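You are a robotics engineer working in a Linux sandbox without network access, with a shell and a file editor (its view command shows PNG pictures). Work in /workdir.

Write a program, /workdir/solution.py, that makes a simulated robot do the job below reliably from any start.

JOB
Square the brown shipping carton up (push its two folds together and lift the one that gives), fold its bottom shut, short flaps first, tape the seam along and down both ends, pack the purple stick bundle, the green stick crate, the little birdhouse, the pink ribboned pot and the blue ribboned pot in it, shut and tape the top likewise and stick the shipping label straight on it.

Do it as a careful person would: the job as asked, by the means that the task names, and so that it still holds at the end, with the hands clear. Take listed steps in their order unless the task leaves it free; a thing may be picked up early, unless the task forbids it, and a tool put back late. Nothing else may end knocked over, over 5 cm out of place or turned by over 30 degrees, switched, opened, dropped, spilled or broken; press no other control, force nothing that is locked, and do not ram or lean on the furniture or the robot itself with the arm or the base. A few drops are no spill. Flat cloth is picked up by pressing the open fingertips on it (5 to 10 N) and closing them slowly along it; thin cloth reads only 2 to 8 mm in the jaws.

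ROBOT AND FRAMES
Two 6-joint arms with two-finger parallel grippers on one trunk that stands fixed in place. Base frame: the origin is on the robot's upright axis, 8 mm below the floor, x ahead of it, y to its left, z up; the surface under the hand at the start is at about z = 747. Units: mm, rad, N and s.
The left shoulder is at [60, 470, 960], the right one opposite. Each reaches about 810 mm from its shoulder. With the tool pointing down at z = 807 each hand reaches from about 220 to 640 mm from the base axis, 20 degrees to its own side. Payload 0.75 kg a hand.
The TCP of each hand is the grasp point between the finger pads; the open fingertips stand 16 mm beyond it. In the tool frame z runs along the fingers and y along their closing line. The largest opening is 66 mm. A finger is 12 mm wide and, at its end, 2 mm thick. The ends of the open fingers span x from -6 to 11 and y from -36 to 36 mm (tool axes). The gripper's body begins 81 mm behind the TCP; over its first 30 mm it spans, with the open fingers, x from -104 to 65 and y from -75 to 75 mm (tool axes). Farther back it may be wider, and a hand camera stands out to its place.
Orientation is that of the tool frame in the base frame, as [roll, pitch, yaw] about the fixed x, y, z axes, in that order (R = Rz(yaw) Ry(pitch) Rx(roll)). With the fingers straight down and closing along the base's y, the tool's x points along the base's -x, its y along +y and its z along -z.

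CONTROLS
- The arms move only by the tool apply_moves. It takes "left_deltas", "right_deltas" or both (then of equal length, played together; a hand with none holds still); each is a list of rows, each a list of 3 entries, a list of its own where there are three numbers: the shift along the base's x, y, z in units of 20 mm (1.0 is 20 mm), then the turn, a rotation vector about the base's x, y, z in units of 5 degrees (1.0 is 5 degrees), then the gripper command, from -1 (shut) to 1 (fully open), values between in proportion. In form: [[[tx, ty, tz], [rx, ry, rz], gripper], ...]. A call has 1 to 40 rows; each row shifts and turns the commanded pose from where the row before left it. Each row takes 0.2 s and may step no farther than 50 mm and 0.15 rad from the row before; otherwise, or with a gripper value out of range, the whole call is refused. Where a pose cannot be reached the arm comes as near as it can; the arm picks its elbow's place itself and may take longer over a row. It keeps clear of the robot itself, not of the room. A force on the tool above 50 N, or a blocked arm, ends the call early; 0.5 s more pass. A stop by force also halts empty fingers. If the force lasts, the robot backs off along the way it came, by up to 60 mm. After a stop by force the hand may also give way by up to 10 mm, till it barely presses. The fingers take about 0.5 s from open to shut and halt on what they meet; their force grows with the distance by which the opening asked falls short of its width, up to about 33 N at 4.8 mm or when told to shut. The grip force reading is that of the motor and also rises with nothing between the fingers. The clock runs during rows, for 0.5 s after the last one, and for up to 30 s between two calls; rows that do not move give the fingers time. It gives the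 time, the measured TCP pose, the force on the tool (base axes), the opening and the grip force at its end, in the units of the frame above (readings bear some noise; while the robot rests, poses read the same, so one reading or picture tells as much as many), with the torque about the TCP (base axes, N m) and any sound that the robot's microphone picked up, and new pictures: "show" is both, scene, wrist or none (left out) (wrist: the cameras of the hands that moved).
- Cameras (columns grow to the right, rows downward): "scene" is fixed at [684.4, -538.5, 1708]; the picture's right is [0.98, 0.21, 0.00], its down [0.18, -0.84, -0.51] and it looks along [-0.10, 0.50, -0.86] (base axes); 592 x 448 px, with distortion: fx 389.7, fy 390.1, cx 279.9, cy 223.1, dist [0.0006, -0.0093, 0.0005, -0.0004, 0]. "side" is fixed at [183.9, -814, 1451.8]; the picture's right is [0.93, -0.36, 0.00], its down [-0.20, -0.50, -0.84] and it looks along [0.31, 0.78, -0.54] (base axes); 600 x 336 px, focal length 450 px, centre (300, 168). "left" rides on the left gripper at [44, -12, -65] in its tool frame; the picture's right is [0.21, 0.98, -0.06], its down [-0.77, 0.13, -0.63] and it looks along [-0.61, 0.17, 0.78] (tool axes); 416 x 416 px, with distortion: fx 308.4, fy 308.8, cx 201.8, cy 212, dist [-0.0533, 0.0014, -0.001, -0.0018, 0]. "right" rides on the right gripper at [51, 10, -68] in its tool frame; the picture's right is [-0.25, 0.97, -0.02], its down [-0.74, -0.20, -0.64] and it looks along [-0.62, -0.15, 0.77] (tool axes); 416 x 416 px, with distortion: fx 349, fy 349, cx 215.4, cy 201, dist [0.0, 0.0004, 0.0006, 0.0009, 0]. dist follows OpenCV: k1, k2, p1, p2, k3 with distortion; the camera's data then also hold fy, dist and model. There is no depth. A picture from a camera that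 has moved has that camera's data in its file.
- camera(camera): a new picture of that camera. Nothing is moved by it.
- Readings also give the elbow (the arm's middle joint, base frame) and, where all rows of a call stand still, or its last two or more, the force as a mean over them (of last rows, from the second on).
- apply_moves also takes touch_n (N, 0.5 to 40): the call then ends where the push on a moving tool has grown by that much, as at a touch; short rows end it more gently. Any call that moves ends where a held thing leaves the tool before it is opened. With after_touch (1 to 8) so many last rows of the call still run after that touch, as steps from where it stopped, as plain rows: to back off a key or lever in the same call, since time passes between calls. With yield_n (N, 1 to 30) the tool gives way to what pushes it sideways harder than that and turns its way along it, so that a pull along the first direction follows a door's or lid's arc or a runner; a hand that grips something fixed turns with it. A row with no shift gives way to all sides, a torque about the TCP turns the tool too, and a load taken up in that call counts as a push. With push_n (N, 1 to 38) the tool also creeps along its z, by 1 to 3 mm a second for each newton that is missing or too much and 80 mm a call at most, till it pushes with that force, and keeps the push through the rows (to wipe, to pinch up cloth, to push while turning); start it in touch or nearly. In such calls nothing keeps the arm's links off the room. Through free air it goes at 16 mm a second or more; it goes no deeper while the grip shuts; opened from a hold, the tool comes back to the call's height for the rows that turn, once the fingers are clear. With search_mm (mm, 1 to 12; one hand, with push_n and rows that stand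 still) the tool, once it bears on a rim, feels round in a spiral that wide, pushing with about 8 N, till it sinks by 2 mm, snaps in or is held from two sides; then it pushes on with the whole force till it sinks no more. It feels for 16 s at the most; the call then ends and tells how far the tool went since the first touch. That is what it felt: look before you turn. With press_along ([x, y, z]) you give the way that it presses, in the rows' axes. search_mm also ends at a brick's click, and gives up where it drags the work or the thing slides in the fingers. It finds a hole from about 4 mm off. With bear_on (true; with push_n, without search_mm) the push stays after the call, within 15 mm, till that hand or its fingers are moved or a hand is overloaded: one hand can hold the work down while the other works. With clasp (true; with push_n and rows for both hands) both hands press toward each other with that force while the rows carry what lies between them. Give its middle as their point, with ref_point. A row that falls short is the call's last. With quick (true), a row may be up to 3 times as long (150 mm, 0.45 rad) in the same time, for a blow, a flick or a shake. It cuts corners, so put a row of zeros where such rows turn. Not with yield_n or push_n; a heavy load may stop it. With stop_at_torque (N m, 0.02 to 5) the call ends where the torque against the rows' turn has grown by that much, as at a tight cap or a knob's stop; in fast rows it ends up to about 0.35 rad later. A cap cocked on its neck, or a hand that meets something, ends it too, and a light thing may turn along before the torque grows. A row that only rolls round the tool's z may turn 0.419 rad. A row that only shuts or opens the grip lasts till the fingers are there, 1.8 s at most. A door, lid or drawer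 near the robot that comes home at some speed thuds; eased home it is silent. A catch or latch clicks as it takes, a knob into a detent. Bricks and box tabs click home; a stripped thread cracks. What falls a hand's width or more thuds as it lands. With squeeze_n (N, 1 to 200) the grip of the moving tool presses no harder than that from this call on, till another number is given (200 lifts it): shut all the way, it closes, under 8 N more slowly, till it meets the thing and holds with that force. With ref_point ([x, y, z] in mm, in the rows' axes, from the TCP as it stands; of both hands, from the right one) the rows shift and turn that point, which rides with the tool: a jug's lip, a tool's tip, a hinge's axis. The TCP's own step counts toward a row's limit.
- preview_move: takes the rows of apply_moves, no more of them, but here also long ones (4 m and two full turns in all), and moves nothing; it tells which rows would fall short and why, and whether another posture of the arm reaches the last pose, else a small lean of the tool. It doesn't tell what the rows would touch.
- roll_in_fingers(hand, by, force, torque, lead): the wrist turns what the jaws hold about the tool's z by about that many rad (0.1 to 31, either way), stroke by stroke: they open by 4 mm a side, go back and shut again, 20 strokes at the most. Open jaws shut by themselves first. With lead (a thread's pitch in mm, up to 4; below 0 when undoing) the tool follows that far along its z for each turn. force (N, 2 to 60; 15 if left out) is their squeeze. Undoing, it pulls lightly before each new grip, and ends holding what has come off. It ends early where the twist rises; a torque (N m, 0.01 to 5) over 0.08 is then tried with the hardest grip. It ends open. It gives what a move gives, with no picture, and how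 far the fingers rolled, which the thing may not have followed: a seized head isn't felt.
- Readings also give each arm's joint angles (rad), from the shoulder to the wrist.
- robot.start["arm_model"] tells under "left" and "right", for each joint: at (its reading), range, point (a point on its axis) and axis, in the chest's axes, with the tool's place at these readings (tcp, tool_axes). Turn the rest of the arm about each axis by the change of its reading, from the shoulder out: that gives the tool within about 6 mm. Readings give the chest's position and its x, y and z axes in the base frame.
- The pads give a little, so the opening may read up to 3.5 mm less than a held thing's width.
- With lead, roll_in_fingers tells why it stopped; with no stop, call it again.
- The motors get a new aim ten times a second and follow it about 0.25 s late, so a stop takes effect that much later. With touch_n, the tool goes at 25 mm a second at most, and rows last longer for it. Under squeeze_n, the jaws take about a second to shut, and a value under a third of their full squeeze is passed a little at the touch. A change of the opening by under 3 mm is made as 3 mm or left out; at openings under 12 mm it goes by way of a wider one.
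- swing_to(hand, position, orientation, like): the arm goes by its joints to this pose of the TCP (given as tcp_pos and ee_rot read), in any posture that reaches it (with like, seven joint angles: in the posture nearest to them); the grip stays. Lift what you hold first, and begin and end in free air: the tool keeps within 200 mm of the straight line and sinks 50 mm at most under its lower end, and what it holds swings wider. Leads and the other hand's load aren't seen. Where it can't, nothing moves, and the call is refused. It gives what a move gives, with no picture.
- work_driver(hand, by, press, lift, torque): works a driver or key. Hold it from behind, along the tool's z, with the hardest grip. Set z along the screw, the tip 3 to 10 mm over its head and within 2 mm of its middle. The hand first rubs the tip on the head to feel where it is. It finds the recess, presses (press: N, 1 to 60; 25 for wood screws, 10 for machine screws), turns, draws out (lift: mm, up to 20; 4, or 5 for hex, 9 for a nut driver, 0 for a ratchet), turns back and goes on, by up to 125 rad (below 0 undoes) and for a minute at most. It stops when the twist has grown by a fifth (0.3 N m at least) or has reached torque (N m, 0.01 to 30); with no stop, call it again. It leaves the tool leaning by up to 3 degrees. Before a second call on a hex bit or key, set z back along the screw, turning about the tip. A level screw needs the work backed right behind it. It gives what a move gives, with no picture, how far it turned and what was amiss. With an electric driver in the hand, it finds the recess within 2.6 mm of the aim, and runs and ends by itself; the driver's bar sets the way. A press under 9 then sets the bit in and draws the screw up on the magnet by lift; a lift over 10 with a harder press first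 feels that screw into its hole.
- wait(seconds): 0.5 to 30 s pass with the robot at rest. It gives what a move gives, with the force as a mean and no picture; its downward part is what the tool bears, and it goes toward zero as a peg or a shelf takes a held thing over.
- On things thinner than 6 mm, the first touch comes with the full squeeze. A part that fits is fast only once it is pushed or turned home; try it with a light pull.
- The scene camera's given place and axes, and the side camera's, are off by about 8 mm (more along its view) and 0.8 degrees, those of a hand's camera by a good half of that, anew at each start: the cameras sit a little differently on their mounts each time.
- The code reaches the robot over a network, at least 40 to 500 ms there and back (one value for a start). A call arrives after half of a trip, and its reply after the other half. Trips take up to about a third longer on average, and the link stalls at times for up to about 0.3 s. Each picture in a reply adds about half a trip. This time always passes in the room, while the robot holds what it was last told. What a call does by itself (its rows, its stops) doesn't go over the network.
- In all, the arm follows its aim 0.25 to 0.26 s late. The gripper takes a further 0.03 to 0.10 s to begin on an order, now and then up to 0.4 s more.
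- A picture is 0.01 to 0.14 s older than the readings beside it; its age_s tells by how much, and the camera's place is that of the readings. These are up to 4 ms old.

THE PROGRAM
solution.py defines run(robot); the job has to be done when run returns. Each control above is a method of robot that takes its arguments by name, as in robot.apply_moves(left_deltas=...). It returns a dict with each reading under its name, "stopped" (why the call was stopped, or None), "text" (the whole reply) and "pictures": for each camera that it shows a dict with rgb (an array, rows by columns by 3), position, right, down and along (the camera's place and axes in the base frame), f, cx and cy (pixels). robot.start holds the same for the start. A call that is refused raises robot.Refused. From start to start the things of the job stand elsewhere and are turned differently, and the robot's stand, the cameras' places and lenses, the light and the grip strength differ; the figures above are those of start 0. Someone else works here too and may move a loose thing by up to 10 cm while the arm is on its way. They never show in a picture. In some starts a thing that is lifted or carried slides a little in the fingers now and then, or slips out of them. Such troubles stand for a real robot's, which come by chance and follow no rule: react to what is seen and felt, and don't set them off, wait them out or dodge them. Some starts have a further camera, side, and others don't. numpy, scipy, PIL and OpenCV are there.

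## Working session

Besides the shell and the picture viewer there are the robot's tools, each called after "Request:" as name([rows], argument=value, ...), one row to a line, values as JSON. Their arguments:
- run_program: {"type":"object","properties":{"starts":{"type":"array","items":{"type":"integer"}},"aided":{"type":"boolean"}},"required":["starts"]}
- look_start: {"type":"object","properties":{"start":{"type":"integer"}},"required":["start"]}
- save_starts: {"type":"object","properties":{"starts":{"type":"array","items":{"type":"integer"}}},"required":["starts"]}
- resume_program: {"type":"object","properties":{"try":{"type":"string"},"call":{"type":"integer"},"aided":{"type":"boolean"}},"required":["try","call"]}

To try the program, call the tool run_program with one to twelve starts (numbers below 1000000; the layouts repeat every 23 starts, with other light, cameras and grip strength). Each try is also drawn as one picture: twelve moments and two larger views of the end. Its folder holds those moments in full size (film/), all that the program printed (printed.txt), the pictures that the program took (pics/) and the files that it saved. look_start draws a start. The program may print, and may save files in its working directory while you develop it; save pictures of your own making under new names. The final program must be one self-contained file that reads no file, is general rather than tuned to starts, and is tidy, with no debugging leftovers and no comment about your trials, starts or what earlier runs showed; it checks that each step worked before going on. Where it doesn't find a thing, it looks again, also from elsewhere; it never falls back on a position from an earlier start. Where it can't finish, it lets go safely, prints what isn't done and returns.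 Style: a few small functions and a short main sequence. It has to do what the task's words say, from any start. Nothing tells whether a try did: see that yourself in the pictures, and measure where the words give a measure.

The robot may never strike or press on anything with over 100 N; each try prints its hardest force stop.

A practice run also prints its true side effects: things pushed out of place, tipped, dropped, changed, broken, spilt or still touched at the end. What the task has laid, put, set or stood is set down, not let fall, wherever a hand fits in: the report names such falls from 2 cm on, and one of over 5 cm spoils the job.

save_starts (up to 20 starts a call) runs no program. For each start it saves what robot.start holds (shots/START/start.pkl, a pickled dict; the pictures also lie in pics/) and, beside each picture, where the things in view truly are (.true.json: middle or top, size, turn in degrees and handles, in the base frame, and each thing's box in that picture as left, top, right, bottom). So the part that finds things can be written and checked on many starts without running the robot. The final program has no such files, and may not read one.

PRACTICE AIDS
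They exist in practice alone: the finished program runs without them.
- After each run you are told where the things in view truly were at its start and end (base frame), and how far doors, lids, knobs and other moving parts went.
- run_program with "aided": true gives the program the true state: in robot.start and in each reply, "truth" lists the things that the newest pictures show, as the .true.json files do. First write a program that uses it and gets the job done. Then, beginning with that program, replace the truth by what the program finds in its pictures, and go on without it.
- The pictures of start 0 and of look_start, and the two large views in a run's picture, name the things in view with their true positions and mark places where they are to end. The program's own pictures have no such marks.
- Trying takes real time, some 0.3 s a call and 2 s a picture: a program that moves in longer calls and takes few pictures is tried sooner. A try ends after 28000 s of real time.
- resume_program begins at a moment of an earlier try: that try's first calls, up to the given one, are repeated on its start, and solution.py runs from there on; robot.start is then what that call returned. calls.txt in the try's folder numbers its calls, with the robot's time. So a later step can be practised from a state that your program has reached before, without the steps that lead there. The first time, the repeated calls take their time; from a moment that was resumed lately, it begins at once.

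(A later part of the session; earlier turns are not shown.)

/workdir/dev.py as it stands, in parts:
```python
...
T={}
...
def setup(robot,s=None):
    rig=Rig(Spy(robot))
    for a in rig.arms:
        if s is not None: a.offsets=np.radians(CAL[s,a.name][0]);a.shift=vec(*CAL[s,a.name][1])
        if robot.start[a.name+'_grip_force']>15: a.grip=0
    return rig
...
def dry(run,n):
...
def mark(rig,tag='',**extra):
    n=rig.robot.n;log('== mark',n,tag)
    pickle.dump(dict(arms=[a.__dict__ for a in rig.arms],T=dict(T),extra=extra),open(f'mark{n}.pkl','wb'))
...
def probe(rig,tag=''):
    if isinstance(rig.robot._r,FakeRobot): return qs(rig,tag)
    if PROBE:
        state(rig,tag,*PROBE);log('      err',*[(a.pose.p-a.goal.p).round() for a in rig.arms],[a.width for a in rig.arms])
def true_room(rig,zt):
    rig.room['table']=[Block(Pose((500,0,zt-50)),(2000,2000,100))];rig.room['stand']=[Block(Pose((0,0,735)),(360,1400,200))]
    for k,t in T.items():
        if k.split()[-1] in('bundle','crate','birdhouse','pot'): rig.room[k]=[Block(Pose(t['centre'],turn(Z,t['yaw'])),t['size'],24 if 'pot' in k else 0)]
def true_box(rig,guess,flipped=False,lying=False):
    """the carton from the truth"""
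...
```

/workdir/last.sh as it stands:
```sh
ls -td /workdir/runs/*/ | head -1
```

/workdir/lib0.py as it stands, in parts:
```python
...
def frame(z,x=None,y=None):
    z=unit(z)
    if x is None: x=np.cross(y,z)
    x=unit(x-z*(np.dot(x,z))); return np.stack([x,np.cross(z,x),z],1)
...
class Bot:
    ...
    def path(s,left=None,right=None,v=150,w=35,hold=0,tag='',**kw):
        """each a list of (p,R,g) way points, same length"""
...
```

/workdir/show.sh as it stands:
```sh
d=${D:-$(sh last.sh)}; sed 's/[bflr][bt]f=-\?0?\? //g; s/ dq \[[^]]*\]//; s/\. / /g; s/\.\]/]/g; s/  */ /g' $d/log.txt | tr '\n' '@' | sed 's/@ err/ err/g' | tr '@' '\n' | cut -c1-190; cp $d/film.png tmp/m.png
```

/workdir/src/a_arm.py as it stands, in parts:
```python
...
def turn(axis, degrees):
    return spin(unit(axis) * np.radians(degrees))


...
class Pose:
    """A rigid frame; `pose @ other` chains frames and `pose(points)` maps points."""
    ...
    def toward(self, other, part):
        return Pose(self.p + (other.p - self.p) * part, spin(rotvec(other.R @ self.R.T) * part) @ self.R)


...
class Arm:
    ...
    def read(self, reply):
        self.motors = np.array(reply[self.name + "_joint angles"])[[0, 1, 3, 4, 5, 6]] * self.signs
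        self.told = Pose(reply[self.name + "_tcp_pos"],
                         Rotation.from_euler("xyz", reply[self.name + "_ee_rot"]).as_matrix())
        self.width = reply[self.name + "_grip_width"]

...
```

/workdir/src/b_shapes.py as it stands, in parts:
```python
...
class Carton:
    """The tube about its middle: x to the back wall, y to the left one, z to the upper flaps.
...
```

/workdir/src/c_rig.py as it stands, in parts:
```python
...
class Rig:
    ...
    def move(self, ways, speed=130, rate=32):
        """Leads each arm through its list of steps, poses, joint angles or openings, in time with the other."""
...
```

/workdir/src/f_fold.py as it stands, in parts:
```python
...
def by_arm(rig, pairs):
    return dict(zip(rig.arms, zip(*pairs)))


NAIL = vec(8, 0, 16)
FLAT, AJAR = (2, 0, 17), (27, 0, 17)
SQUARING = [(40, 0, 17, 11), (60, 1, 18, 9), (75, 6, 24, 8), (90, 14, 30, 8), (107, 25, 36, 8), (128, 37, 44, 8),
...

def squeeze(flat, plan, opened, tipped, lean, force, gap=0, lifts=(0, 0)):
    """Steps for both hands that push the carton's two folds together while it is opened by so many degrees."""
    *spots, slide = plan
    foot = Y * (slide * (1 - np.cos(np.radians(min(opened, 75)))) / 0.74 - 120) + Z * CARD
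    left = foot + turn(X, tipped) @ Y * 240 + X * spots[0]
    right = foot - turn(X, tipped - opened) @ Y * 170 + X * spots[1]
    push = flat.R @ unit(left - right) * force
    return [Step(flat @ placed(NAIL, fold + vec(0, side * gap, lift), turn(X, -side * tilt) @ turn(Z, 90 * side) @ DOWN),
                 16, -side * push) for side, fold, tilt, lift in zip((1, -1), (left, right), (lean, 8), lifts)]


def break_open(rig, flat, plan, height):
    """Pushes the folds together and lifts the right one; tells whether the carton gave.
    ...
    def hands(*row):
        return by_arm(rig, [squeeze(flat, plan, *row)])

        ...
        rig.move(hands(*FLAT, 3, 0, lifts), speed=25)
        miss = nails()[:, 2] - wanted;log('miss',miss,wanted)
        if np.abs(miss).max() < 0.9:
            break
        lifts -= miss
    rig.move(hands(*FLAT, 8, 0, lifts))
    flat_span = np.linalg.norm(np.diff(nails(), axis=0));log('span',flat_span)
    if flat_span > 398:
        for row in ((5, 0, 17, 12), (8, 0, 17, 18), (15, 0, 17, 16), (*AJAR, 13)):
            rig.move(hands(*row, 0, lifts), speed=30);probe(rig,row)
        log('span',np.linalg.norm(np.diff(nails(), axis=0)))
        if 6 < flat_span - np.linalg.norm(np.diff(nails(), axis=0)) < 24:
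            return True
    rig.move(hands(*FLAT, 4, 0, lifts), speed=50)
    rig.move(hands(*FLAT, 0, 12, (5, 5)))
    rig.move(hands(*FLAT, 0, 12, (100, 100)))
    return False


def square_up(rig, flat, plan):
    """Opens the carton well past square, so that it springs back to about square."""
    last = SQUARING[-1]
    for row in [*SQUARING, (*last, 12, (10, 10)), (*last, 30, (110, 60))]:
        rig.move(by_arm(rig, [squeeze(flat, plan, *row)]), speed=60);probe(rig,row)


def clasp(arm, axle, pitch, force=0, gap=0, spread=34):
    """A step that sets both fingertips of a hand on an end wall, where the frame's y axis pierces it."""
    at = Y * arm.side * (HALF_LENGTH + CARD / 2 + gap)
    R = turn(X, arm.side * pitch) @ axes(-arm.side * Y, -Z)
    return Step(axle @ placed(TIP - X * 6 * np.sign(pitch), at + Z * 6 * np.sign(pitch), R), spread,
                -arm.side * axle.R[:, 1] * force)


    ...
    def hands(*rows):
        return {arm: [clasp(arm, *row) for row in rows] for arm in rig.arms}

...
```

```bash
cd /workdir && sh show.sh
```

```text
miss [3.1 0.2] [3.9 7.8]
miss [-0.5 2.2] [3.9 7.8]
miss [ 0.4 -0.4] [3.9 7.8]
span 410.69507746226975
## 19 (5, 0, 17, 12) [428, 81, 737] -95.0 0 bw=176 lw=4 err [2 0 3] [ 0 -1 -2] [16.2, 16.2]
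## 21 (8, 0, 17, 18) [428, 81, 737] -95.0 0 bw=174 lw=6 err [3 0 3] [ 1 -1 -2] [16.2, 16.2]
## 23 (15, 0, 17, 16) [428, 79, 737] -95.0 0 bw=166 lw=14 err [3 1 2] [ 2 -0 0] [16.2, 16.2]
## 25 (27, 0, 17, 13) [429, 70, 737] -95.0 0 bw=152 lw=28 err [3 2 2] [3 1 4] [16.2, 16.2]
span 399.22558303471567
## 27 (40, 0, 17, 11) [426, 51, 738] -95.0 1 bw=136 lw=44 err [ 1 -2 3] [2 3 7] [16.2, 16.2]
## 29 (60, 1, 18, 9) [420, 16, 742] -95.0 2 bw=113 lw=67 err [-2 -6 4] [-1 5 6] [16.2, 16.2]
## 31 (75, 6, 24, 8) [416, -13, 753] -95.0 7 bw=98 lw=82 err [-2 -7 4] [-3 6 4] [16.2, 16.2]
## 33 (90, 14, 30, 8) [416, -15, 770] -95.0 16 bw=83 lw=97 err [-3 -8 5] [-2 5 2] [16.2, 16.2]
## 35 (107, 25, 36, 8) [415, -21, 792] -94.0 26 bw=68 lw=112 err [-5 -6 4] [-3 5 2] [16.2, 16.2]
## 37 (128, 37, 44, 8) [415, -33, 816] -94.0 38 bw=46 lw=134 rw=134 err [-4 -6 5] [-3 6 4] [16.2, 16.2]
## 39 (107, 23, 38, 5) [415, -18, 786] -94.0 24 bw=68 lw=112 rw=112? err [-4 -4 2] [-3 4 1] [16.2, 16.2]
## 41 (92, 12, 33, 3) [417, -9, 763] -95.0 12 bw=86 lw=94 rw=112? err [-3 -2 0] [-2 1 1] [16.2, 16.2]
## 43 (80, 6, 28, 1) [418, -7, 750] -95.0 6 bw=98 lw=82 rw=112? err [-0 -1 0] [-2 -1 1] [16.2, 16.2]
## 45 (68, 3, 22, 0) [420, 2, 737] -95.0 0 bw=112 lw=68 rw=112? err [ 0 -1 -0] [-0 -1 2] [16.2, 16.2]
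## 47 (68, 3, 22, 0, 12, (10, 10)) [420, 2, 737] -95.0 0 bw=114 lw=66 rw=112? err [-0 0 2] [-1 -1 2] [16.2, 16.2]
## 49 (68, 3, 22, 0, 30, (110, 60)) [420, 2, 737] -95.0 0 bw=114 lw=66 rw=112? err [0 1 3] [-1 -1 3] [16.2, 16.2]
== mark 49 
 box moved [ 0.1 -13.4 -0 ] res 6.0 yaw -5 [417.3 -32.1 822 ] shear 24 [ 0.1 0 0 -0 ]
## 59 clasp [419, 2, 747] -95.0 5 bw=118 lw=62 rw=112? err [-4 -6 2] [-3 5 2] [34.3, 34.3]
## 61 carry [426, 93, 737] -104.0 0 fbf=1 rbf=1 bw=119 lw=61 rw=112? err [-8 -9 5] [-7 6 5] [34.3, 34.3]
## 63 carry [426, 93, 737] -104.0 0 fbf=1 rbf=1 bw=119 lw=61 rw=112? err [-8 -7 -0] [-6 3 2] [34.3, 34.3]
## 65 carry [426, 93, 737] -104.0 0 fbf=1 rbf=1 bw=119 lw=61 rw=112? err [-7 -6 2] [-6 4 3] [34.3, 34.3]
## 67 carry [426, 93, 737] -104.0 0 fbf=1 rbf=1 bw=119 lw=61 rw=112? err [-8 -7 2] [-7 4 3] [34.3, 34.3]
## 69 carry [426, 93, 737] -104.0 0 fbf=1 rbf=1 bw=119 lw=61 rw=112? err [-6 -6 2] [-7 5 4] [34.3, 34.3]
## 71 carry [426, 93, 737] -104.0 0 fbf=1 rbf=1 bw=119 lw=61 rw=112? err [-7 -6 3] [-8 5 2] [34.3, 34.3]
## 73 carry [426, 93, 737] -104.0 0 fbf=1 rbf=1 bw=119 lw=61 rw=112? err [-6 -5 3] [-8 6 3] [34.3, 34.3]
## 75 carry [426, 93, 737] -104.0 0 fbf=1 rbf=1 bw=119 lw=61 rw=112? err [-6 -5 2] [-8 6 3] [34.3, 34.3]
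## 77 carry [426, 93, 737] -104.0 0 fbf=1 rbf=1 bw=119 lw=61 rw=112? err [-5 -4 3] [-9 7 2] [34.3, 34.3]
## 79 carry [426, 93, 737] -104.0 0 fbf=1 rbf=1 bw=119 lw=61 rw=112? err [-5 -4 3] [-10 7 3] [34.3, 34.3]
## 81 carry [426, 93, 737] -104.0 0 fbf=1 rbf=1 bw=119 lw=61 rw=112? err [-4 -3 3] [-10 7 4] [34.3, 34.3]
## 83 carry [426, 93, 737] -104.0 0 fbf=1 rbf=1 bw=119 lw=61 rw=112? err [-4 -4 3] [-10 7 3] [34.3, 34.3]
## 85 carry [429, 104, 737] -107.0 0 bbf=1 fbf=1 rbf=1 bw=131 lw=49 rw=112? err [-4 -4 2] [-10 7 2] [34.0, 34.3]
 box moved [-17.3 81.5 -52.6] res 184.5 yaw -38 [387.7 61.5 871 ] shear 46 [1.3 0.2 1.1 1 ]
== mark 89 
```

```bash
cd /workdir && python3 - <<'E'
s=open('src/f_fold.py').read()
i=s.index('FLAT, AJAR');j=s.index('def squeeze')
s=s[:i]+'''FLAT, HELD = (2, 0, 17, 8), (108, 41, 38, 30, 4)
SQUARING = [(40, 0, 17, 8, 9), (60, 1, 18, 8, 6.5), (75, 6, 24, 8, 5), (90, 14, 30, 10, 5), (107, 26, 36, 14, 5),
            (125, 42, 40, 20, 5), (140, 52, 44, 26, 5), HELD]


'''+s[j:]
s=s.replace("def squeeze(flat, plan, opened, tipped, lean, force,","def squeeze(flat, plan, opened, tipped, left_lean, right_lean, force,").replace("(lean, 8), lifts","(left_lean, right_lean), lifts")
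s=s.replace("((5, 0, 17, 12), (8, 0, 17, 18), (15, 0, 17, 16), (*AJAR, 13))","((5, 12), (8, 18), (15, 16), (27, 12))").replace("rig.move(hands(*row, 0, lifts), speed=30)","rig.move(hands(row[0], *FLAT[1:], row[1], 0, lifts), speed=30)")
i=s.index('def square_up');j=s.index('def clasp')
s=s[:i]+'''def standing_up(flat, plan, place):
    """The way that opens the carton well past square, as it springs back, and stands it on end, bottom up."""
    left, right = (step.to(NAIL) for step in squeeze(flat, plan, *HELD))
    start = Pose((left + right) / 2, flat.R) @ Pose(-X * (plan[0] + plan[1]) / 2)
    first, last = (Pose((*frame.p[:2], flat.p[2] + 260), frame.R) for frame in (start, place))
    frames = [first.toward(last, part) @ Pose(R=turn(Y, 90 * part)) for part in np.linspace(0, 1, 7)]
    frames = [frame @ start.inv @ flat for frame in frames + [place @ Pose(Z * z, turn(Y, 90)) for z in (15, -1, 90)]]
    return ([squeeze(flat, plan, *row) for row in SQUARING] + [squeeze(frame, plan, *HELD) for frame in frames[:-1]]
            + [squeeze(frame, plan, *HELD[:-1], 0, 52) for frame in frames[-2:]])


'''+s[j:]
open('src/f_fold.py','w').write(s)
E
cat > solution.py <<'E'
import sys; sys.path.insert(0,'/workdir')
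from dev import *
def run(robot):
    rig=setup(robot,19);L,R=rig.arms;c=T['carton'];zt=c['foot_top_z'][0];F=Pose((*c['centre'][:2],zt),turn(Z,c['yaw']+90));true_room(rig,zt)
    if not break_open(rig,F,(-20,-20,-85),7): return
    for p in standing_up(F,(-20,-20,-85),Pose((405,-10,zt+136),turn(Z,0))): rig.move(by_arm(rig,[p]),speed=70,rate=25);probe(rig)
    b=true_box(rig,Carton(Pose((405,-10,zt+136),turn(Z,-32))));mark(rig,b=b,zt=zt)
if __name__=='__main__': dry(run,19)
E
python3 solution.py | cut -c1-150 | tail -12
```

```text
   q  [ -35.   25.   73.  -39.   77. -119.] [ 25.   9.  95.  35.  75. 115.]
   q  [ -31.   32.   65.  -45.   90. -127.] [ 24.  18.  84.  41.  89. 120.]
   q  [ -29.   38.   59.  -52.  101. -136.] [ 22.  28.  73.  48. 102. 128.]
   q  [ -27.   43.   55.  -61.  109. -146.] [ 22.  37.  64.  57. 112. 137.]
   q  [ -25.   48.   54.  -70.  115. -155.] [ 22.  46.  56.  68. 120. 149.]
   q  [ -24.   51.   57.  -79.  119. -163.] [ 23.  54.  50.  81. 125. 162.]
   q  [ -24.   62.   57.  -74.  116. -151.] [ 23.  65.  50.  73. 122. 149.]
   q  [ -24.   64.   56.  -73.  116. -149.] [ 23.  67.  49.  73. 122. 148.]
   q  [ -18.   60.   65.  -68.  119. -143.] [ 18.  62.  59.  66. 124. 140.]
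   q  [ -18.   50.   66.  -72.  121. -153.] [ 18.  52.  60.  72. 127. 150.]
== mark 29 
```

```bash
cd /workdir && sed -i 's/(108, 41, 38, 30, 4)/(110, 41, 55, 55, 4)/; s/(125, 42, 40, 20, 5), (140, 52, 44, 26, 5)/(125, 42, 42, 30, 5), (140, 52, 48, 45, 5)/' src/f_fold.py && python3 solution.py | cut -c1-150 | tail -4
```

```text
   q  [ -16.   51.   85.  -74.  105. -135.] [ 13.  49.  88.  74. 104. 130.]
   q  [ -16.   39.   87.  -77.  107. -146.] [ 13.  37.  89.  77. 107. 140.]
== mark 29 
```

Request:
run_program(starts=[19], aided=true)

```text
start 19: the program ran to its end; ended at 53 s after 66 calls; force stops 0; side effects: none; picture: runs/045_start19/film.png
truly, at the start (base frame, mm): brown shipping carton middle [426.0, 81.0, 737.0], turned -95.0 degrees; purple stick bundle middle [285.0, 307.0, 747.0], turned -72.0 degrees; brown shipping carton inside top [381.0, 85.0, 824.0], turned -95.0 degrees; green stick crate middle [371.0, 316.0, 751.0], turned -141.0 degrees; little birdhouse middle [620.0, -34.0, 766.0], turned -118.0 degrees; pink ribboned pot middle [599.0, 199.0, 766.0], turned 133.0 degrees; blue ribboned pot middle [535.0, 296.0, 766.0], turned -168.0 degrees; shipping label middle [673.0, -326.0, 811.0], turned -99.0 degrees; brown shipping carton back wall middle [411.0, -88.0, 747.0], turned to 178.0 degrees (shut 90.0, open 0.0); brown shipping carton back bottom flap middle [318.0, -80.0, 747.0], turned to 0.0 degrees (shut 90.0, open 0.0); brown shipping carton back top flap middle [505.0, -96.0, 747.0], turned to 0.0 degrees (shut 90.0, open 0.0); red tape gun middle [426.0, -342.0, 764.0], turned 0.0 degrees; brown shipping carton front bottom flap middle [332.0, 89.0, 737.0], turned to 0.0 degrees (shut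 90.0, open 0.0); brown shipping carton front top flap middle [519.0, 74.0, 737.0], turned to 0.0 degrees (shut 90.0, open 0.0); brown shipping carton left wall middle [428.0, 116.0, 744.0], turned to 2.0 degrees (shut 90.0, open 0.0); brown shipping carton left bottom flap middle [339.0, 124.0, 744.0], turned to 0.0 degrees (shut 90.0, open 0.0)
truly, at the end (base frame, mm): brown shipping carton middle [327.0, 37.0, 890.0], turned -94.0 degrees; purple stick bundle middle [285.0, 307.0, 747.0], turned -72.0 degrees; green stick crate middle [371.0, 316.0, 751.0], turned -141.0 degrees; little birdhouse middle [620.0, -34.0, 766.0], turned -118.0 degrees; pink ribboned pot middle [599.0, 199.0, 766.0], turned 133.0 degrees; blue ribboned pot middle [535.0, 296.0, 766.0], turned -168.0 degrees; shipping label middle [673.0, -326.0, 811.0], turned -99.0 degrees; brown shipping carton front bottom flap middle [421.0, 30.0, 890.0], turned to -0.4 degrees (shut 90.0, open 0.0); brown shipping carton right bottom flap middle [405.0, -132.0, 815.0], turned to -0.6 degrees (shut 90.0, open 0.0); brown shipping carton left bottom flap middle [423.0, 111.0, 812.0], turned to -0.9 degrees (shut 90.0, open 0.0); brown shipping carton left wall middle [333.0, 117.0, 812.0], turned to 61.0 degrees (shut 90.0, open 0.0); brown shipping carton right wall middle [316.0, -126.0, 814.0], turned to 61.0 degrees (shut 90.0, open 0.0); brown shipping carton front top flap middle [234.0, 43.0, 890.0], turned to 0.0 degrees (shut 90.0, open 0.0); brown shipping carton left top flap middle [243.0, 123.0, 812.0], turned to 0.1 degrees (shut 90.0, open 0.0); brown shipping carton right top flap middle [226.0, -119.0, 814.0], turned to 0.1 degrees (shut 90.0, open 0.0); red tape gun middle [426.0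, -342.0, 764.0], turned 0.0 degrees
truly, parts that move: brown shipping carton back wall turns from 90 (shut) to 0 (open) degrees: 178 at the start, 45 to 178 on the way, 74.2 at the end; brown shipping carton back bottom flap turns from 90 (shut) to 0 (open) degrees: 0 at the start, -1.9 to 0.4 on the way, 0.4 at the end; brown shipping carton back top flap turns from 90 (shut) to 0 (open) degrees: 0 at the start, 0 to 0 on the way, 0 at the end; brown shipping carton front bottom flap turns from 90 (shut) to 0 (open) degrees: 0 at the start, -1.2 to 0 on the way, -0.4 at the end; brown shipping carton front top flap turns from 90 (shut) to 0 (open) degrees: 0 at the start, 0 to 0 on the way, 0 at the end; brown shipping carton left wall turns from 90 (shut) to 0 (open) degrees: 2 at the start, 2 to 135 on the way, 61 at the end; brown shipping carton left bottom flap turns from 90 (shut) to 0 (open) degrees: 0 at the start, -1 to 0.4 on the way, -0.9 at the end; brown shipping carton left top flap turns from 90 (shut) to 0 (open) degrees: 0 at the start, 0 to 0.1 on the way, 0.1 at the end
```

```bash
cd /workdir && sh show.sh
```

```text
miss [2.3 2.9] [3.7 8.3]
miss [-0.2 -2 ] [3.7 8.3]
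miss [0.1 1.1] [3.7 8.3]
miss [ 0.8 -0.2] [3.7 8.3]
span 410.675158749465
## 20 (5, 12) [430, 81, 737] -95.0 0 bw=176 lw=4 err [ 3 -1 3] [ 1 -1 -1] [16.2, 16.2]
## 22 (8, 18) [431, 81, 737] -95.0 0 bw=173 lw=7 err [3 0 3] [ 3 -1 -1] [16.2, 16.2]
## 24 (15, 16) [430, 78, 737] -95.0 0 bw=166 lw=14 err [2 1 2] [4 0 1] [16.2, 16.2]
## 26 (27, 12) [430, 69, 737] -95.0 0 bw=152 lw=28 err [4 1 2] [3 1 4] [16.2, 16.2]
span 399.0805598185071
## 28 [425, 52, 737] -95.0 0 bw=137 lw=43 err [-0 -1 1] [1 2 5] [16.2, 16.2]
## 30 [421, 19, 740] -95.0 1 bw=116 lw=64 err [-1 -3 1] [-0 3 4] [16.2, 16.2]
## 32 [418, -10, 752] -95.0 7 bw=101 lw=79 err [-2 -4 3] [-1 3 3] [16.2, 16.2]
## 34 [418, -11, 769] -96.0 15 bw=86 lw=94 err [-2 -3 3] [-2 4 2] [16.2, 16.2]
## 36 [418, -19, 794] -95.0 27 bw=68 lw=112 err [-3 -3 4] [-0 6 3] [16.2, 16.2]
## 38 [415, -37, 821] -96.0 43 bw=52 lw=128 rw=128 err [-4 -4 3] [-2 2 1] [16.2, 16.5]
## 40 [423, -41, 833] -95.0 53 bw=45 lw=135 rw=135 err [5 8 1] [ 5 -10 -2] [16.2, 16.5]
## 42 [415, -35, 817] -96.0 41 bw=67 lw=113 rw=113 err [-2 -3 1] [-3 3 5] [16.2, 16.2]
## 44 [413, -33, 914] -98.0 42 bw=67 lw=113 rw=113 err [-3 -3 1] [-2 2 2] [16.2, 16.2]
## 46 [388, -20, 913] -111.0 50 bw=67 lw=113 rw=113 err [-3 -2 -1] [-2 2 3] [16.2, 16.2]
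## 48 [290, 5, 981] -135.0 111 bbf=-2 rbf=-1 bw=74 lw=106 rw=106? err [-2 -3 0] [-3 3 3] [16.2, 16.2]
## 50 [289, 13, 1010] -130.0 119 bbf=-2 bw=74 lw=106 rw=106? err [-2 -3 -0] [-2 3 4] [16.2, 16.2]
## 52 [294, 20, 1040] -121.0 127 bbf=-2 bw=74 lw=106 rw=106? err [-2 -3 -0] [-2 2 4] [16.5, 16.2]
## 54 [307, 28, 1066] -110.0 132 bbf=-2 lbf=-1 bw=74 lw=106 rw=106? err [-1 -3 1] [-3 3 3] [16.5, 16.2]
## 56 [325, 37, 1087] -96.0 133 bbf=-2 lbf=-1 bw=74 lw=106 rw=106? err [-1 -2 -2] [-3 4 4] [16.5, 16.2]
## 58 [323, 37, 978] -95.0 134 bbf=-2 fbf=-1 lbf=-1 bw=74 lw=106 rw=106 err [-1 -2 -0] [-4 5 3] [16.2, 16.2]
## 60 [330, 38, 972] -92.0 134 bbf=-2 fbf=-1 bw=74 lw=106 rw=106? err [ 1 -2 4] [-3 4 7] [15.2, 17.5]
## 62 [329, 36, 893] -92.0 178 bbf=-2? lbf=-1 rbf=-1 bw=74? lw=62 rw=62 err [-0 -0 1] [-2 -0 3] [16.2, 16.2]
## 64 [327, 37, 890] -94.0 180 lbf=-1 rbf=-1? bw=74? lw=61 rw=61? err [-1 2 1] [-2 -2 3] [16.2, 16.2]
 box moved [-56.7 2 24.1] res 106.0 yaw -8 [348.3 -8 871 ] shear 29 [ 0.4 -0.9 -0.4 -0.6]
== mark 66 
```

```bash
cd /workdir && ls && wc -l src/*.py dev.py ex1.py && cat src/a_arm.py src/b_shapes.py
```

```text
__pycache__
an1.py
an10.py
an11.py
an12.py
an2.py
an3.py
an4.py
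an5.py
an6.py
an7.py
an8.py
an9.py
cam.py
dev.py
ex1.py
last.sh
lib0.py
log.txt
mont.py
pics
runs
shots
show.sh
solution.py
src
start0
tmp
zoom.py
  244 src/a_arm.py
   73 src/b_shapes.py
  100 src/c_rig.py
  103 src/f_fold.py
  100 dev.py
   65 ex1.py
  685 total
import cv2
import numpy as np
from scipy import ndimage
from scipy.optimize import least_squares
from scipy.spatial.transform import Rotation

X, Y, Z = np.eye(3)


class Trouble(Exception):
    """A step could not be done."""


# ---------------------------------------------------------------- geometry

def vec(*values):
    return np.array(values, float)


def unit(v):
    return np.asarray(v, float) / np.linalg.norm(v)


def spin(rotvec):
    return cv2.Rodrigues(np.asarray(rotvec, float))[0]


def turn(axis, degrees):
    return spin(unit(axis) * np.radians(degrees))


def rotvec(matrix):
    return Rotation.from_matrix(matrix).as_rotvec()


def axes(z, x=None, y=None):
    """The rotation with this z axis whose x (or y) axis is nearest to the given one."""
    z = unit(z)
    x = unit(np.cross(y, z) if x is None else x - z * (x @ z))
    return np.stack([x, np.cross(z, x), z], 1)


class Pose:
    """A rigid frame; `pose @ other` chains frames and `pose(points)` maps points."""

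    def __init__(self, p=(0, 0, 0), R=np.eye(3)):
        self.p, self.R = np.array(p, float), np.array(R, float)

    def __matmul__(self, other):
        return Pose(self(other.p), self.R @ other.R)

    def __call__(self, points):
        return np.asarray(points, float) @ self.R.T + self.p

    def __add__(self, shift):
        return Pose(self.p + shift, self.R)

    @property
    def inv(self):
        return Pose(-self.p @ self.R, self.R.T)

    @property
    def yaw(self):
        return np.degrees(np.arctan2(self.R[1, 0], self.R[0, 0]))

    def toward(self, other, part):
        return Pose(self.p + (other.p - self.p) * part, spin(rotvec(other.R @ self.R.T) * part) @ self.R)


def placed(point, at, R):
    """The frame with rotation R whose own `point` lies `at` the given place."""
    return Pose(at - R @ point, R)


# ---------------------------------------------------------------- arms

UPPER_ARM, FOREARM, HAND, ELBOW_CRANK = 305.9, 300.0, 199.7, 0.1974
JOINT_MIN = vec(-3.054, -1.815, 0.21, -3.054, -1.832, -3.054)
JOINT_MAX = vec(3.054, 1.221, 3.106, 3.054, 2.199, 3.054)
JOINT_FRICTION = np.radians([0.24, 0.7, 0.55, 0.28, 0.33, 0.3])
JOINT_SAG = np.radians([0, 0.22, 0.1, 0.9, 0.4, 0])
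JOINT_STIFFNESS = vec(150, 270, 270, 95, 95, 20)
OPEN, ROW_SECONDS = 66.0, 0.2
TIP, NO_LOAD = vec(0, 0, 16), (0.0, (0, 0, 0))


def forward(q):
    """The tool's pose and the elbow's place, from the shoulder."""
    waist = spin(Z * q[0])
    elbow = waist @ spin(Y * (q[1] + ELBOW_CRANK))[:, 2] * UPPER_ARM
    forearm = waist @ spin(Y * (q[1] + q[2]))
    R = forearm @ spin(Z * q[3]) @ spin(Y * q[4]) @ spin(Z * q[5])
    return Pose(elbow + forearm[:, 2] * FOREARM + R[:, 2] * HAND, R), elbow


def inverse(pose):
    """The joint angles for a tool pose from the shoulder, with the wrist bent either way."""
    wrist = pose.p - pose.R[:, 2] * HAND
    bend = np.arccos(np.clip((wrist @ wrist - UPPER_ARM ** 2 - FOREARM ** 2) / (2 * UPPER_ARM * FOREARM), -1, 1))
    lift = np.arctan2(np.hypot(*wrist[:2]), wrist[2])
    lift -= np.arctan2(FOREARM * np.sin(bend), UPPER_ARM + FOREARM * np.cos(bend))
    waist = np.arctan2(wrist[1], wrist[0])
    M = (spin(Z * waist) @ spin(Y * (lift + bend))).T @ pose.R
    return [vec(waist, lift - ELBOW_CRANK, bend + ELBOW_CRANK, np.arctan2(s * M[1, 2], s * M[0, 2]),
                s * np.arccos(np.clip(M[2, 2], -1, 1)), np.arctan2(s * M[2, 1], -s * M[2, 0])) for s in (1, -1)]


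def joint_margin(q):
    return min((q - JOINT_MIN).min(), (JOINT_MAX - q).min())


def slack(q):
    """How far the joints are from their limits and the arm from being stretched out."""
    return min(joint_margin(q) - 0.04, q[2] - 0.52)


def joint_torque(q, load, force, at):
    """N m on each joint from the arm's weight with a load (kg, place), and from a force at a point of the tool."""
    tool, elbow = forward(q)
    wrist = tool.p - tool.R[:, 2] * HAND
    across, along = spin(Z * q[0])[:, 1], unit(wrist - elbow)
    points = np.array([Z * 0, Z * 0, elbow, wrist, wrist, wrist])
    hinges = np.array([Z, across, across, along, spin(along * q[3]) @ across, tool.R[:, 2]])
    masses = [(0.8, elbow * 0.7, 2), (0.74, elbow + (wrist - elbow) * 0.63, 3), (0.67, tool((-10, 0, -110)), 6),
              (load[0], tool(load[1]), 6)]
    levers = sum(kg * (place - points) * (np.arange(6) < carriers)[:, None] for kg, place, carriers in masses)
    weight = 9.81e-3 * (levers[:, 0] * hinges[:, 1] - levers[:, 1] * hinges[:, 0])
    return weight, 1e-3 * (np.cross(hinges, tool(at) - points) @ force)


class Step:
    """A goal for a hand: a pose or joint angles, an opening, and the force it is to press with there."""

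    def __init__(self, to=None, grip=None, force=(0, 0, 0)):
        self.to, self.grip, self.force = to, grip, np.array(force, float)

    @classmethod
    def of(cls, goal):
        return goal if isinstance(goal, cls) else cls(grip=goal) if goal is None or np.isscalar(goal) else cls(goal)


class Arm:
    """One arm: its calibration, its aim, and the lead that its soft joints need."""

    def __init__(self, name, reply):
        self.name, self.side = name, 1 if name == "left" else -1
        self.signs = vec(-self.side, 1, 1, -self.side, 1, -self.side)
        self.mount = vec(60, 470 * self.side, 960)
        self.offsets, self.shift = np.zeros(6), np.zeros(3)
        self.load, self.contact, self.cargo = NO_LOAD, TIP, TIP
        self.read(reply)
        self.grip = self.width
        self.restart()

    def read(self, reply):
        self.motors = np.array(reply[self.name + "_joint angles"])[[0, 1, 3, 4, 5, 6]] * self.signs
        self.told = Pose(reply[self.name + "_tcp_pos"],
                         Rotation.from_euler("xyz", reply[self.name + "_ee_rot"]).as_matrix())
        self.width = reply[self.name + "_grip_width"]

    def restart(self):
        """Takes the measured pose as the aim."""
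        self.aim = self.motors.copy()
        self.command = forward(self.motors - np.radians([0, 0.7, 0.5, 0, 0, 0]))[0] + self.mount
        self.drag, self.trim, self.force = np.zeros(6), np.zeros(6), np.zeros(3)

    def pose_at(self, motors):
        return forward(motors + self.offsets)[0] + (self.mount + self.shift)

    @property
    def pose(self):
        return self.pose_at(self.motors)

    @property
    def goal(self):
        return self.pose_at(self.aim)

    def postures(self, pose):
        return [q - self.offsets for q in inverse(pose + -(self.mount + self.shift))]

    def solve(self, pose, near):
        turns = [q + 2 * np.pi * np.round((near - q) / (2 * np.pi)) for q in self.postures(pose)]
        return min(turns, key=lambda q: np.abs(q - near).sum())

    def posture(self, way):
        """The least slack along a way, and the joint angles to begin it with."""
        poses = [step.to for step in map(Step.of, way) if step.to is not None]
        options = []
        for first in self.postures(poses[0]):
            q, least = first, slack(first)
            for a, b in zip(poses, poses[1:]):
                count = int(np.linalg.norm(a.R - b.R) / 0.3 + np.linalg.norm(a.p - b.p) / 60) + 1
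                for part in np.arange(1, count + 1) / count:
                    q, before = self.solve(a.toward(b, part) if part < 1 else b, q), q
                    least = min(least, slack(q), 1.5 - abs(q[3] - before[3]))
            options.append((min(least, 0.25) - 0.01 * abs(first[3]), first))
        return max(options, key=lambda option: option[0])

    def seconds(self, row, step, speed, rate):
        q, grip, force = row
        if step.to is None:
            return 0
        a, b = self.pose_at(q), step.to if isinstance(step.to, Pose) else self.pose_at(step.to)
        angle = np.linalg.norm(rotvec(b.R @ a.R.T) if isinstance(step.to, Pose) else step.to - q)
        return max(np.linalg.norm(b.p - a.p) / speed, np.degrees(angle) / rate, np.linalg.norm(step.force - force) / 20)

    def leg(self, row, step, count):
        """So many rows of (joint angles, opening, force) from this row to the step; poses in a straight line."""
        q, grip, force = row
        if step.to is None:
            return [(q, grip if step.grip is None else step.grip, force)] * count
        start, rows = self.pose_at(q), []
        for part in np.arange(1, count + 1) / count:
            if isinstance(step.to, Pose):
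                q = self.solve(start.toward(step.to, part), q)
                if joint_margin(q) < -0.03 or q[2] < JOINT_MIN[2] + 0.02:
                    raise Trouble(f"the {self.name} arm cannot reach {np.round(step.to.p)}")
            else:
                q = row[0] + (step.to - row[0]) * part
            opening = grip if step.grip is None else grip + (step.grip - grip) * part
            rows.append((q, opening, force + (step.force - force) * part))
        return rows

    def correct(self):
        """A joint that fell short gets more lead; one that went too far is led the other way."""
        miss = self.aim - self.motors
        way = np.sign(miss) * (np.abs(miss) > 0.0015)
        self.trim += miss * (way * self.drag > 0.7)
        self.drag = np.where(way, way, self.drag)

    def rows_to(self, q, grip, force):
        """The shift and turn of the command that bring the motors to q, against friction and gravity."""
        step = q - self.aim
        self.drag += (np.sign(step) - self.drag) * (1 - np.exp(-np.abs(step) / 0.005))
        self.trim *= np.exp(-np.abs(step).max() / 0.5)
        torque, push = joint_torque(q, self.load, force, self.contact)
        friction = JOINT_FRICTION + np.radians(0.08) * abs(torque[1]) * vec(0, 1, 0, 0, 0, 0)
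        lead = self.drag * friction - JOINT_SAG * torque + push / JOINT_STIFFNESS + self.trim
        command = forward(np.clip(q + lead, JOINT_MIN + 0.02, JOINT_MAX - 0.02))[0] + self.mount
        shift, twist = command.p - self.command.p, rotvec(command.R @ self.command.R.T)
        part = 1 / max(1, np.linalg.norm(shift) / 49, np.linalg.norm(twist) / 0.148)
        self.aim, self.command, self.grip, self.force = q, self.command.toward(command, part), grip, force
        return [(shift * part / 20).tolist(), (np.degrees(twist) * part / 5).tolist(),
                float(np.clip(2 * grip / OPEN - 1, -1, 1))]


# ---------------------------------------------------------------- shapes

DOWN = axes(-Z, -X)
CARD, HALF_WIDTH, HALF_LENGTH, RIM, FLAP_END = 3.5, 86.7, 121.7, 47.0, 136.0
LID = RIM + 1.5 * CARD
BACK, LEFT, FRONT, RIGHT = range(4)


class Block:
    """A box about the origin of a frame, its upright edges rounded by some radius."""

    def __init__(self, pose, size, radius=0):
        self.pose, self.half, self.radius = pose, np.array(size, float) / 2, radius

    def distance(self, points):
        d = np.abs((points - self.pose.p) @ self.pose.R) - self.half
        flat = d[..., :2] + self.radius
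        flat = np.linalg.norm(np.maximum(flat, 0), axis=-1) + np.minimum(flat.max(-1), 0) - self.radius
        return np.hypot(np.maximum(flat, 0), np.maximum(d[..., 2], 0)) + np.minimum(np.maximum(flat, d[..., 2]), 0)


def clearance(points, blocks):
    return min((block.distance(points).min() for block in blocks), default=np.inf)


def grid(xs, ys, zs):
    return np.stack(np.meshgrid(xs, ys, zs, indexing="ij"), -1).reshape(-1, 3).astype(float)


def hand_points(opening):
    """Points on the fingers, their rail, both cameras and the wrist, in the tool frame."""
    parts = [grid((-18, 22), np.linspace(-76, 76, 7), (-81, -103)), grid((50, 65), (-18, 18), (-75, -95)),
             grid((-60, -85, -110), (-25, 0, 25), (-102, -143)), grid((-35, 0, 35), (-35, 0, 35), (-130, -165, -200))]
    for z in (16, 6, -6, -20, -34, -48, -65):
        half, thick = np.interp(z, (-48, 16), (27, 6)), np.interp(z, (-48, 16), (26, 3))
        parts += [grid((-half, 0, half), side * (opening / 2 + vec(0, thick)), (z,)) for side in (1, -1)]
    return np.vstack(parts)


class Carton:
    """The tube about its middle: x to the back wall, y to the left one, z to the upper flaps.

    Shear and flap angles are in degrees; a flap counts inward from the plane of its wall."""

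    def __init__(self, pose, shear=0, upper=(0, 0, 0, 0), lower=(0, 0, 0, 0)):
        self.pose, self.shear, self.upper, self.lower = pose, shear, np.array(upper, float), np.array(lower, float)

    def but(self, **changes):
        return Carton(**{**vars(self), **changes})

    def wall(self, side):
        """The middle of a wall, with x pointing out of the carton."""
        skew, R = turn(Z, -self.shear), turn(Z, 90 * side)
        if side in (BACK, FRONT):
            return self.pose @ Pose(skew @ R @ X * HALF_WIDTH, R)
        return self.pose @ Pose(R @ X * HALF_LENGTH, skew @ R)

    def flap(self, side, angle, end=1):
        """The middle of a flap's hinge, with z along the flap and x out of its outer face."""
        height = RIM + CARD * (side in (BACK, FRONT))
        return self.wall(side) @ Pose(Z * height * end, turn(X, 90 - 90 * end) @ turn(Y, -angle))

    def panels(self):
        blocks = []
        for side in range(4):
            width, hinge = (170, RIM) if side in (LEFT, RIGHT) else (240, RIM + CARD)
            blocks.append(Block(self.wall(side), (CARD, width, 2 * hinge)))
            for end, angles in ((1, self.upper), (-1, self.lower)):
                middle = self.flap(side, angles[side], end) @ Pose(Z * (FLAP_END - hinge) / 2)
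                blocks.append(Block(middle, (CARD, width - 6, FLAP_END - hinge)))
        return blocks
```

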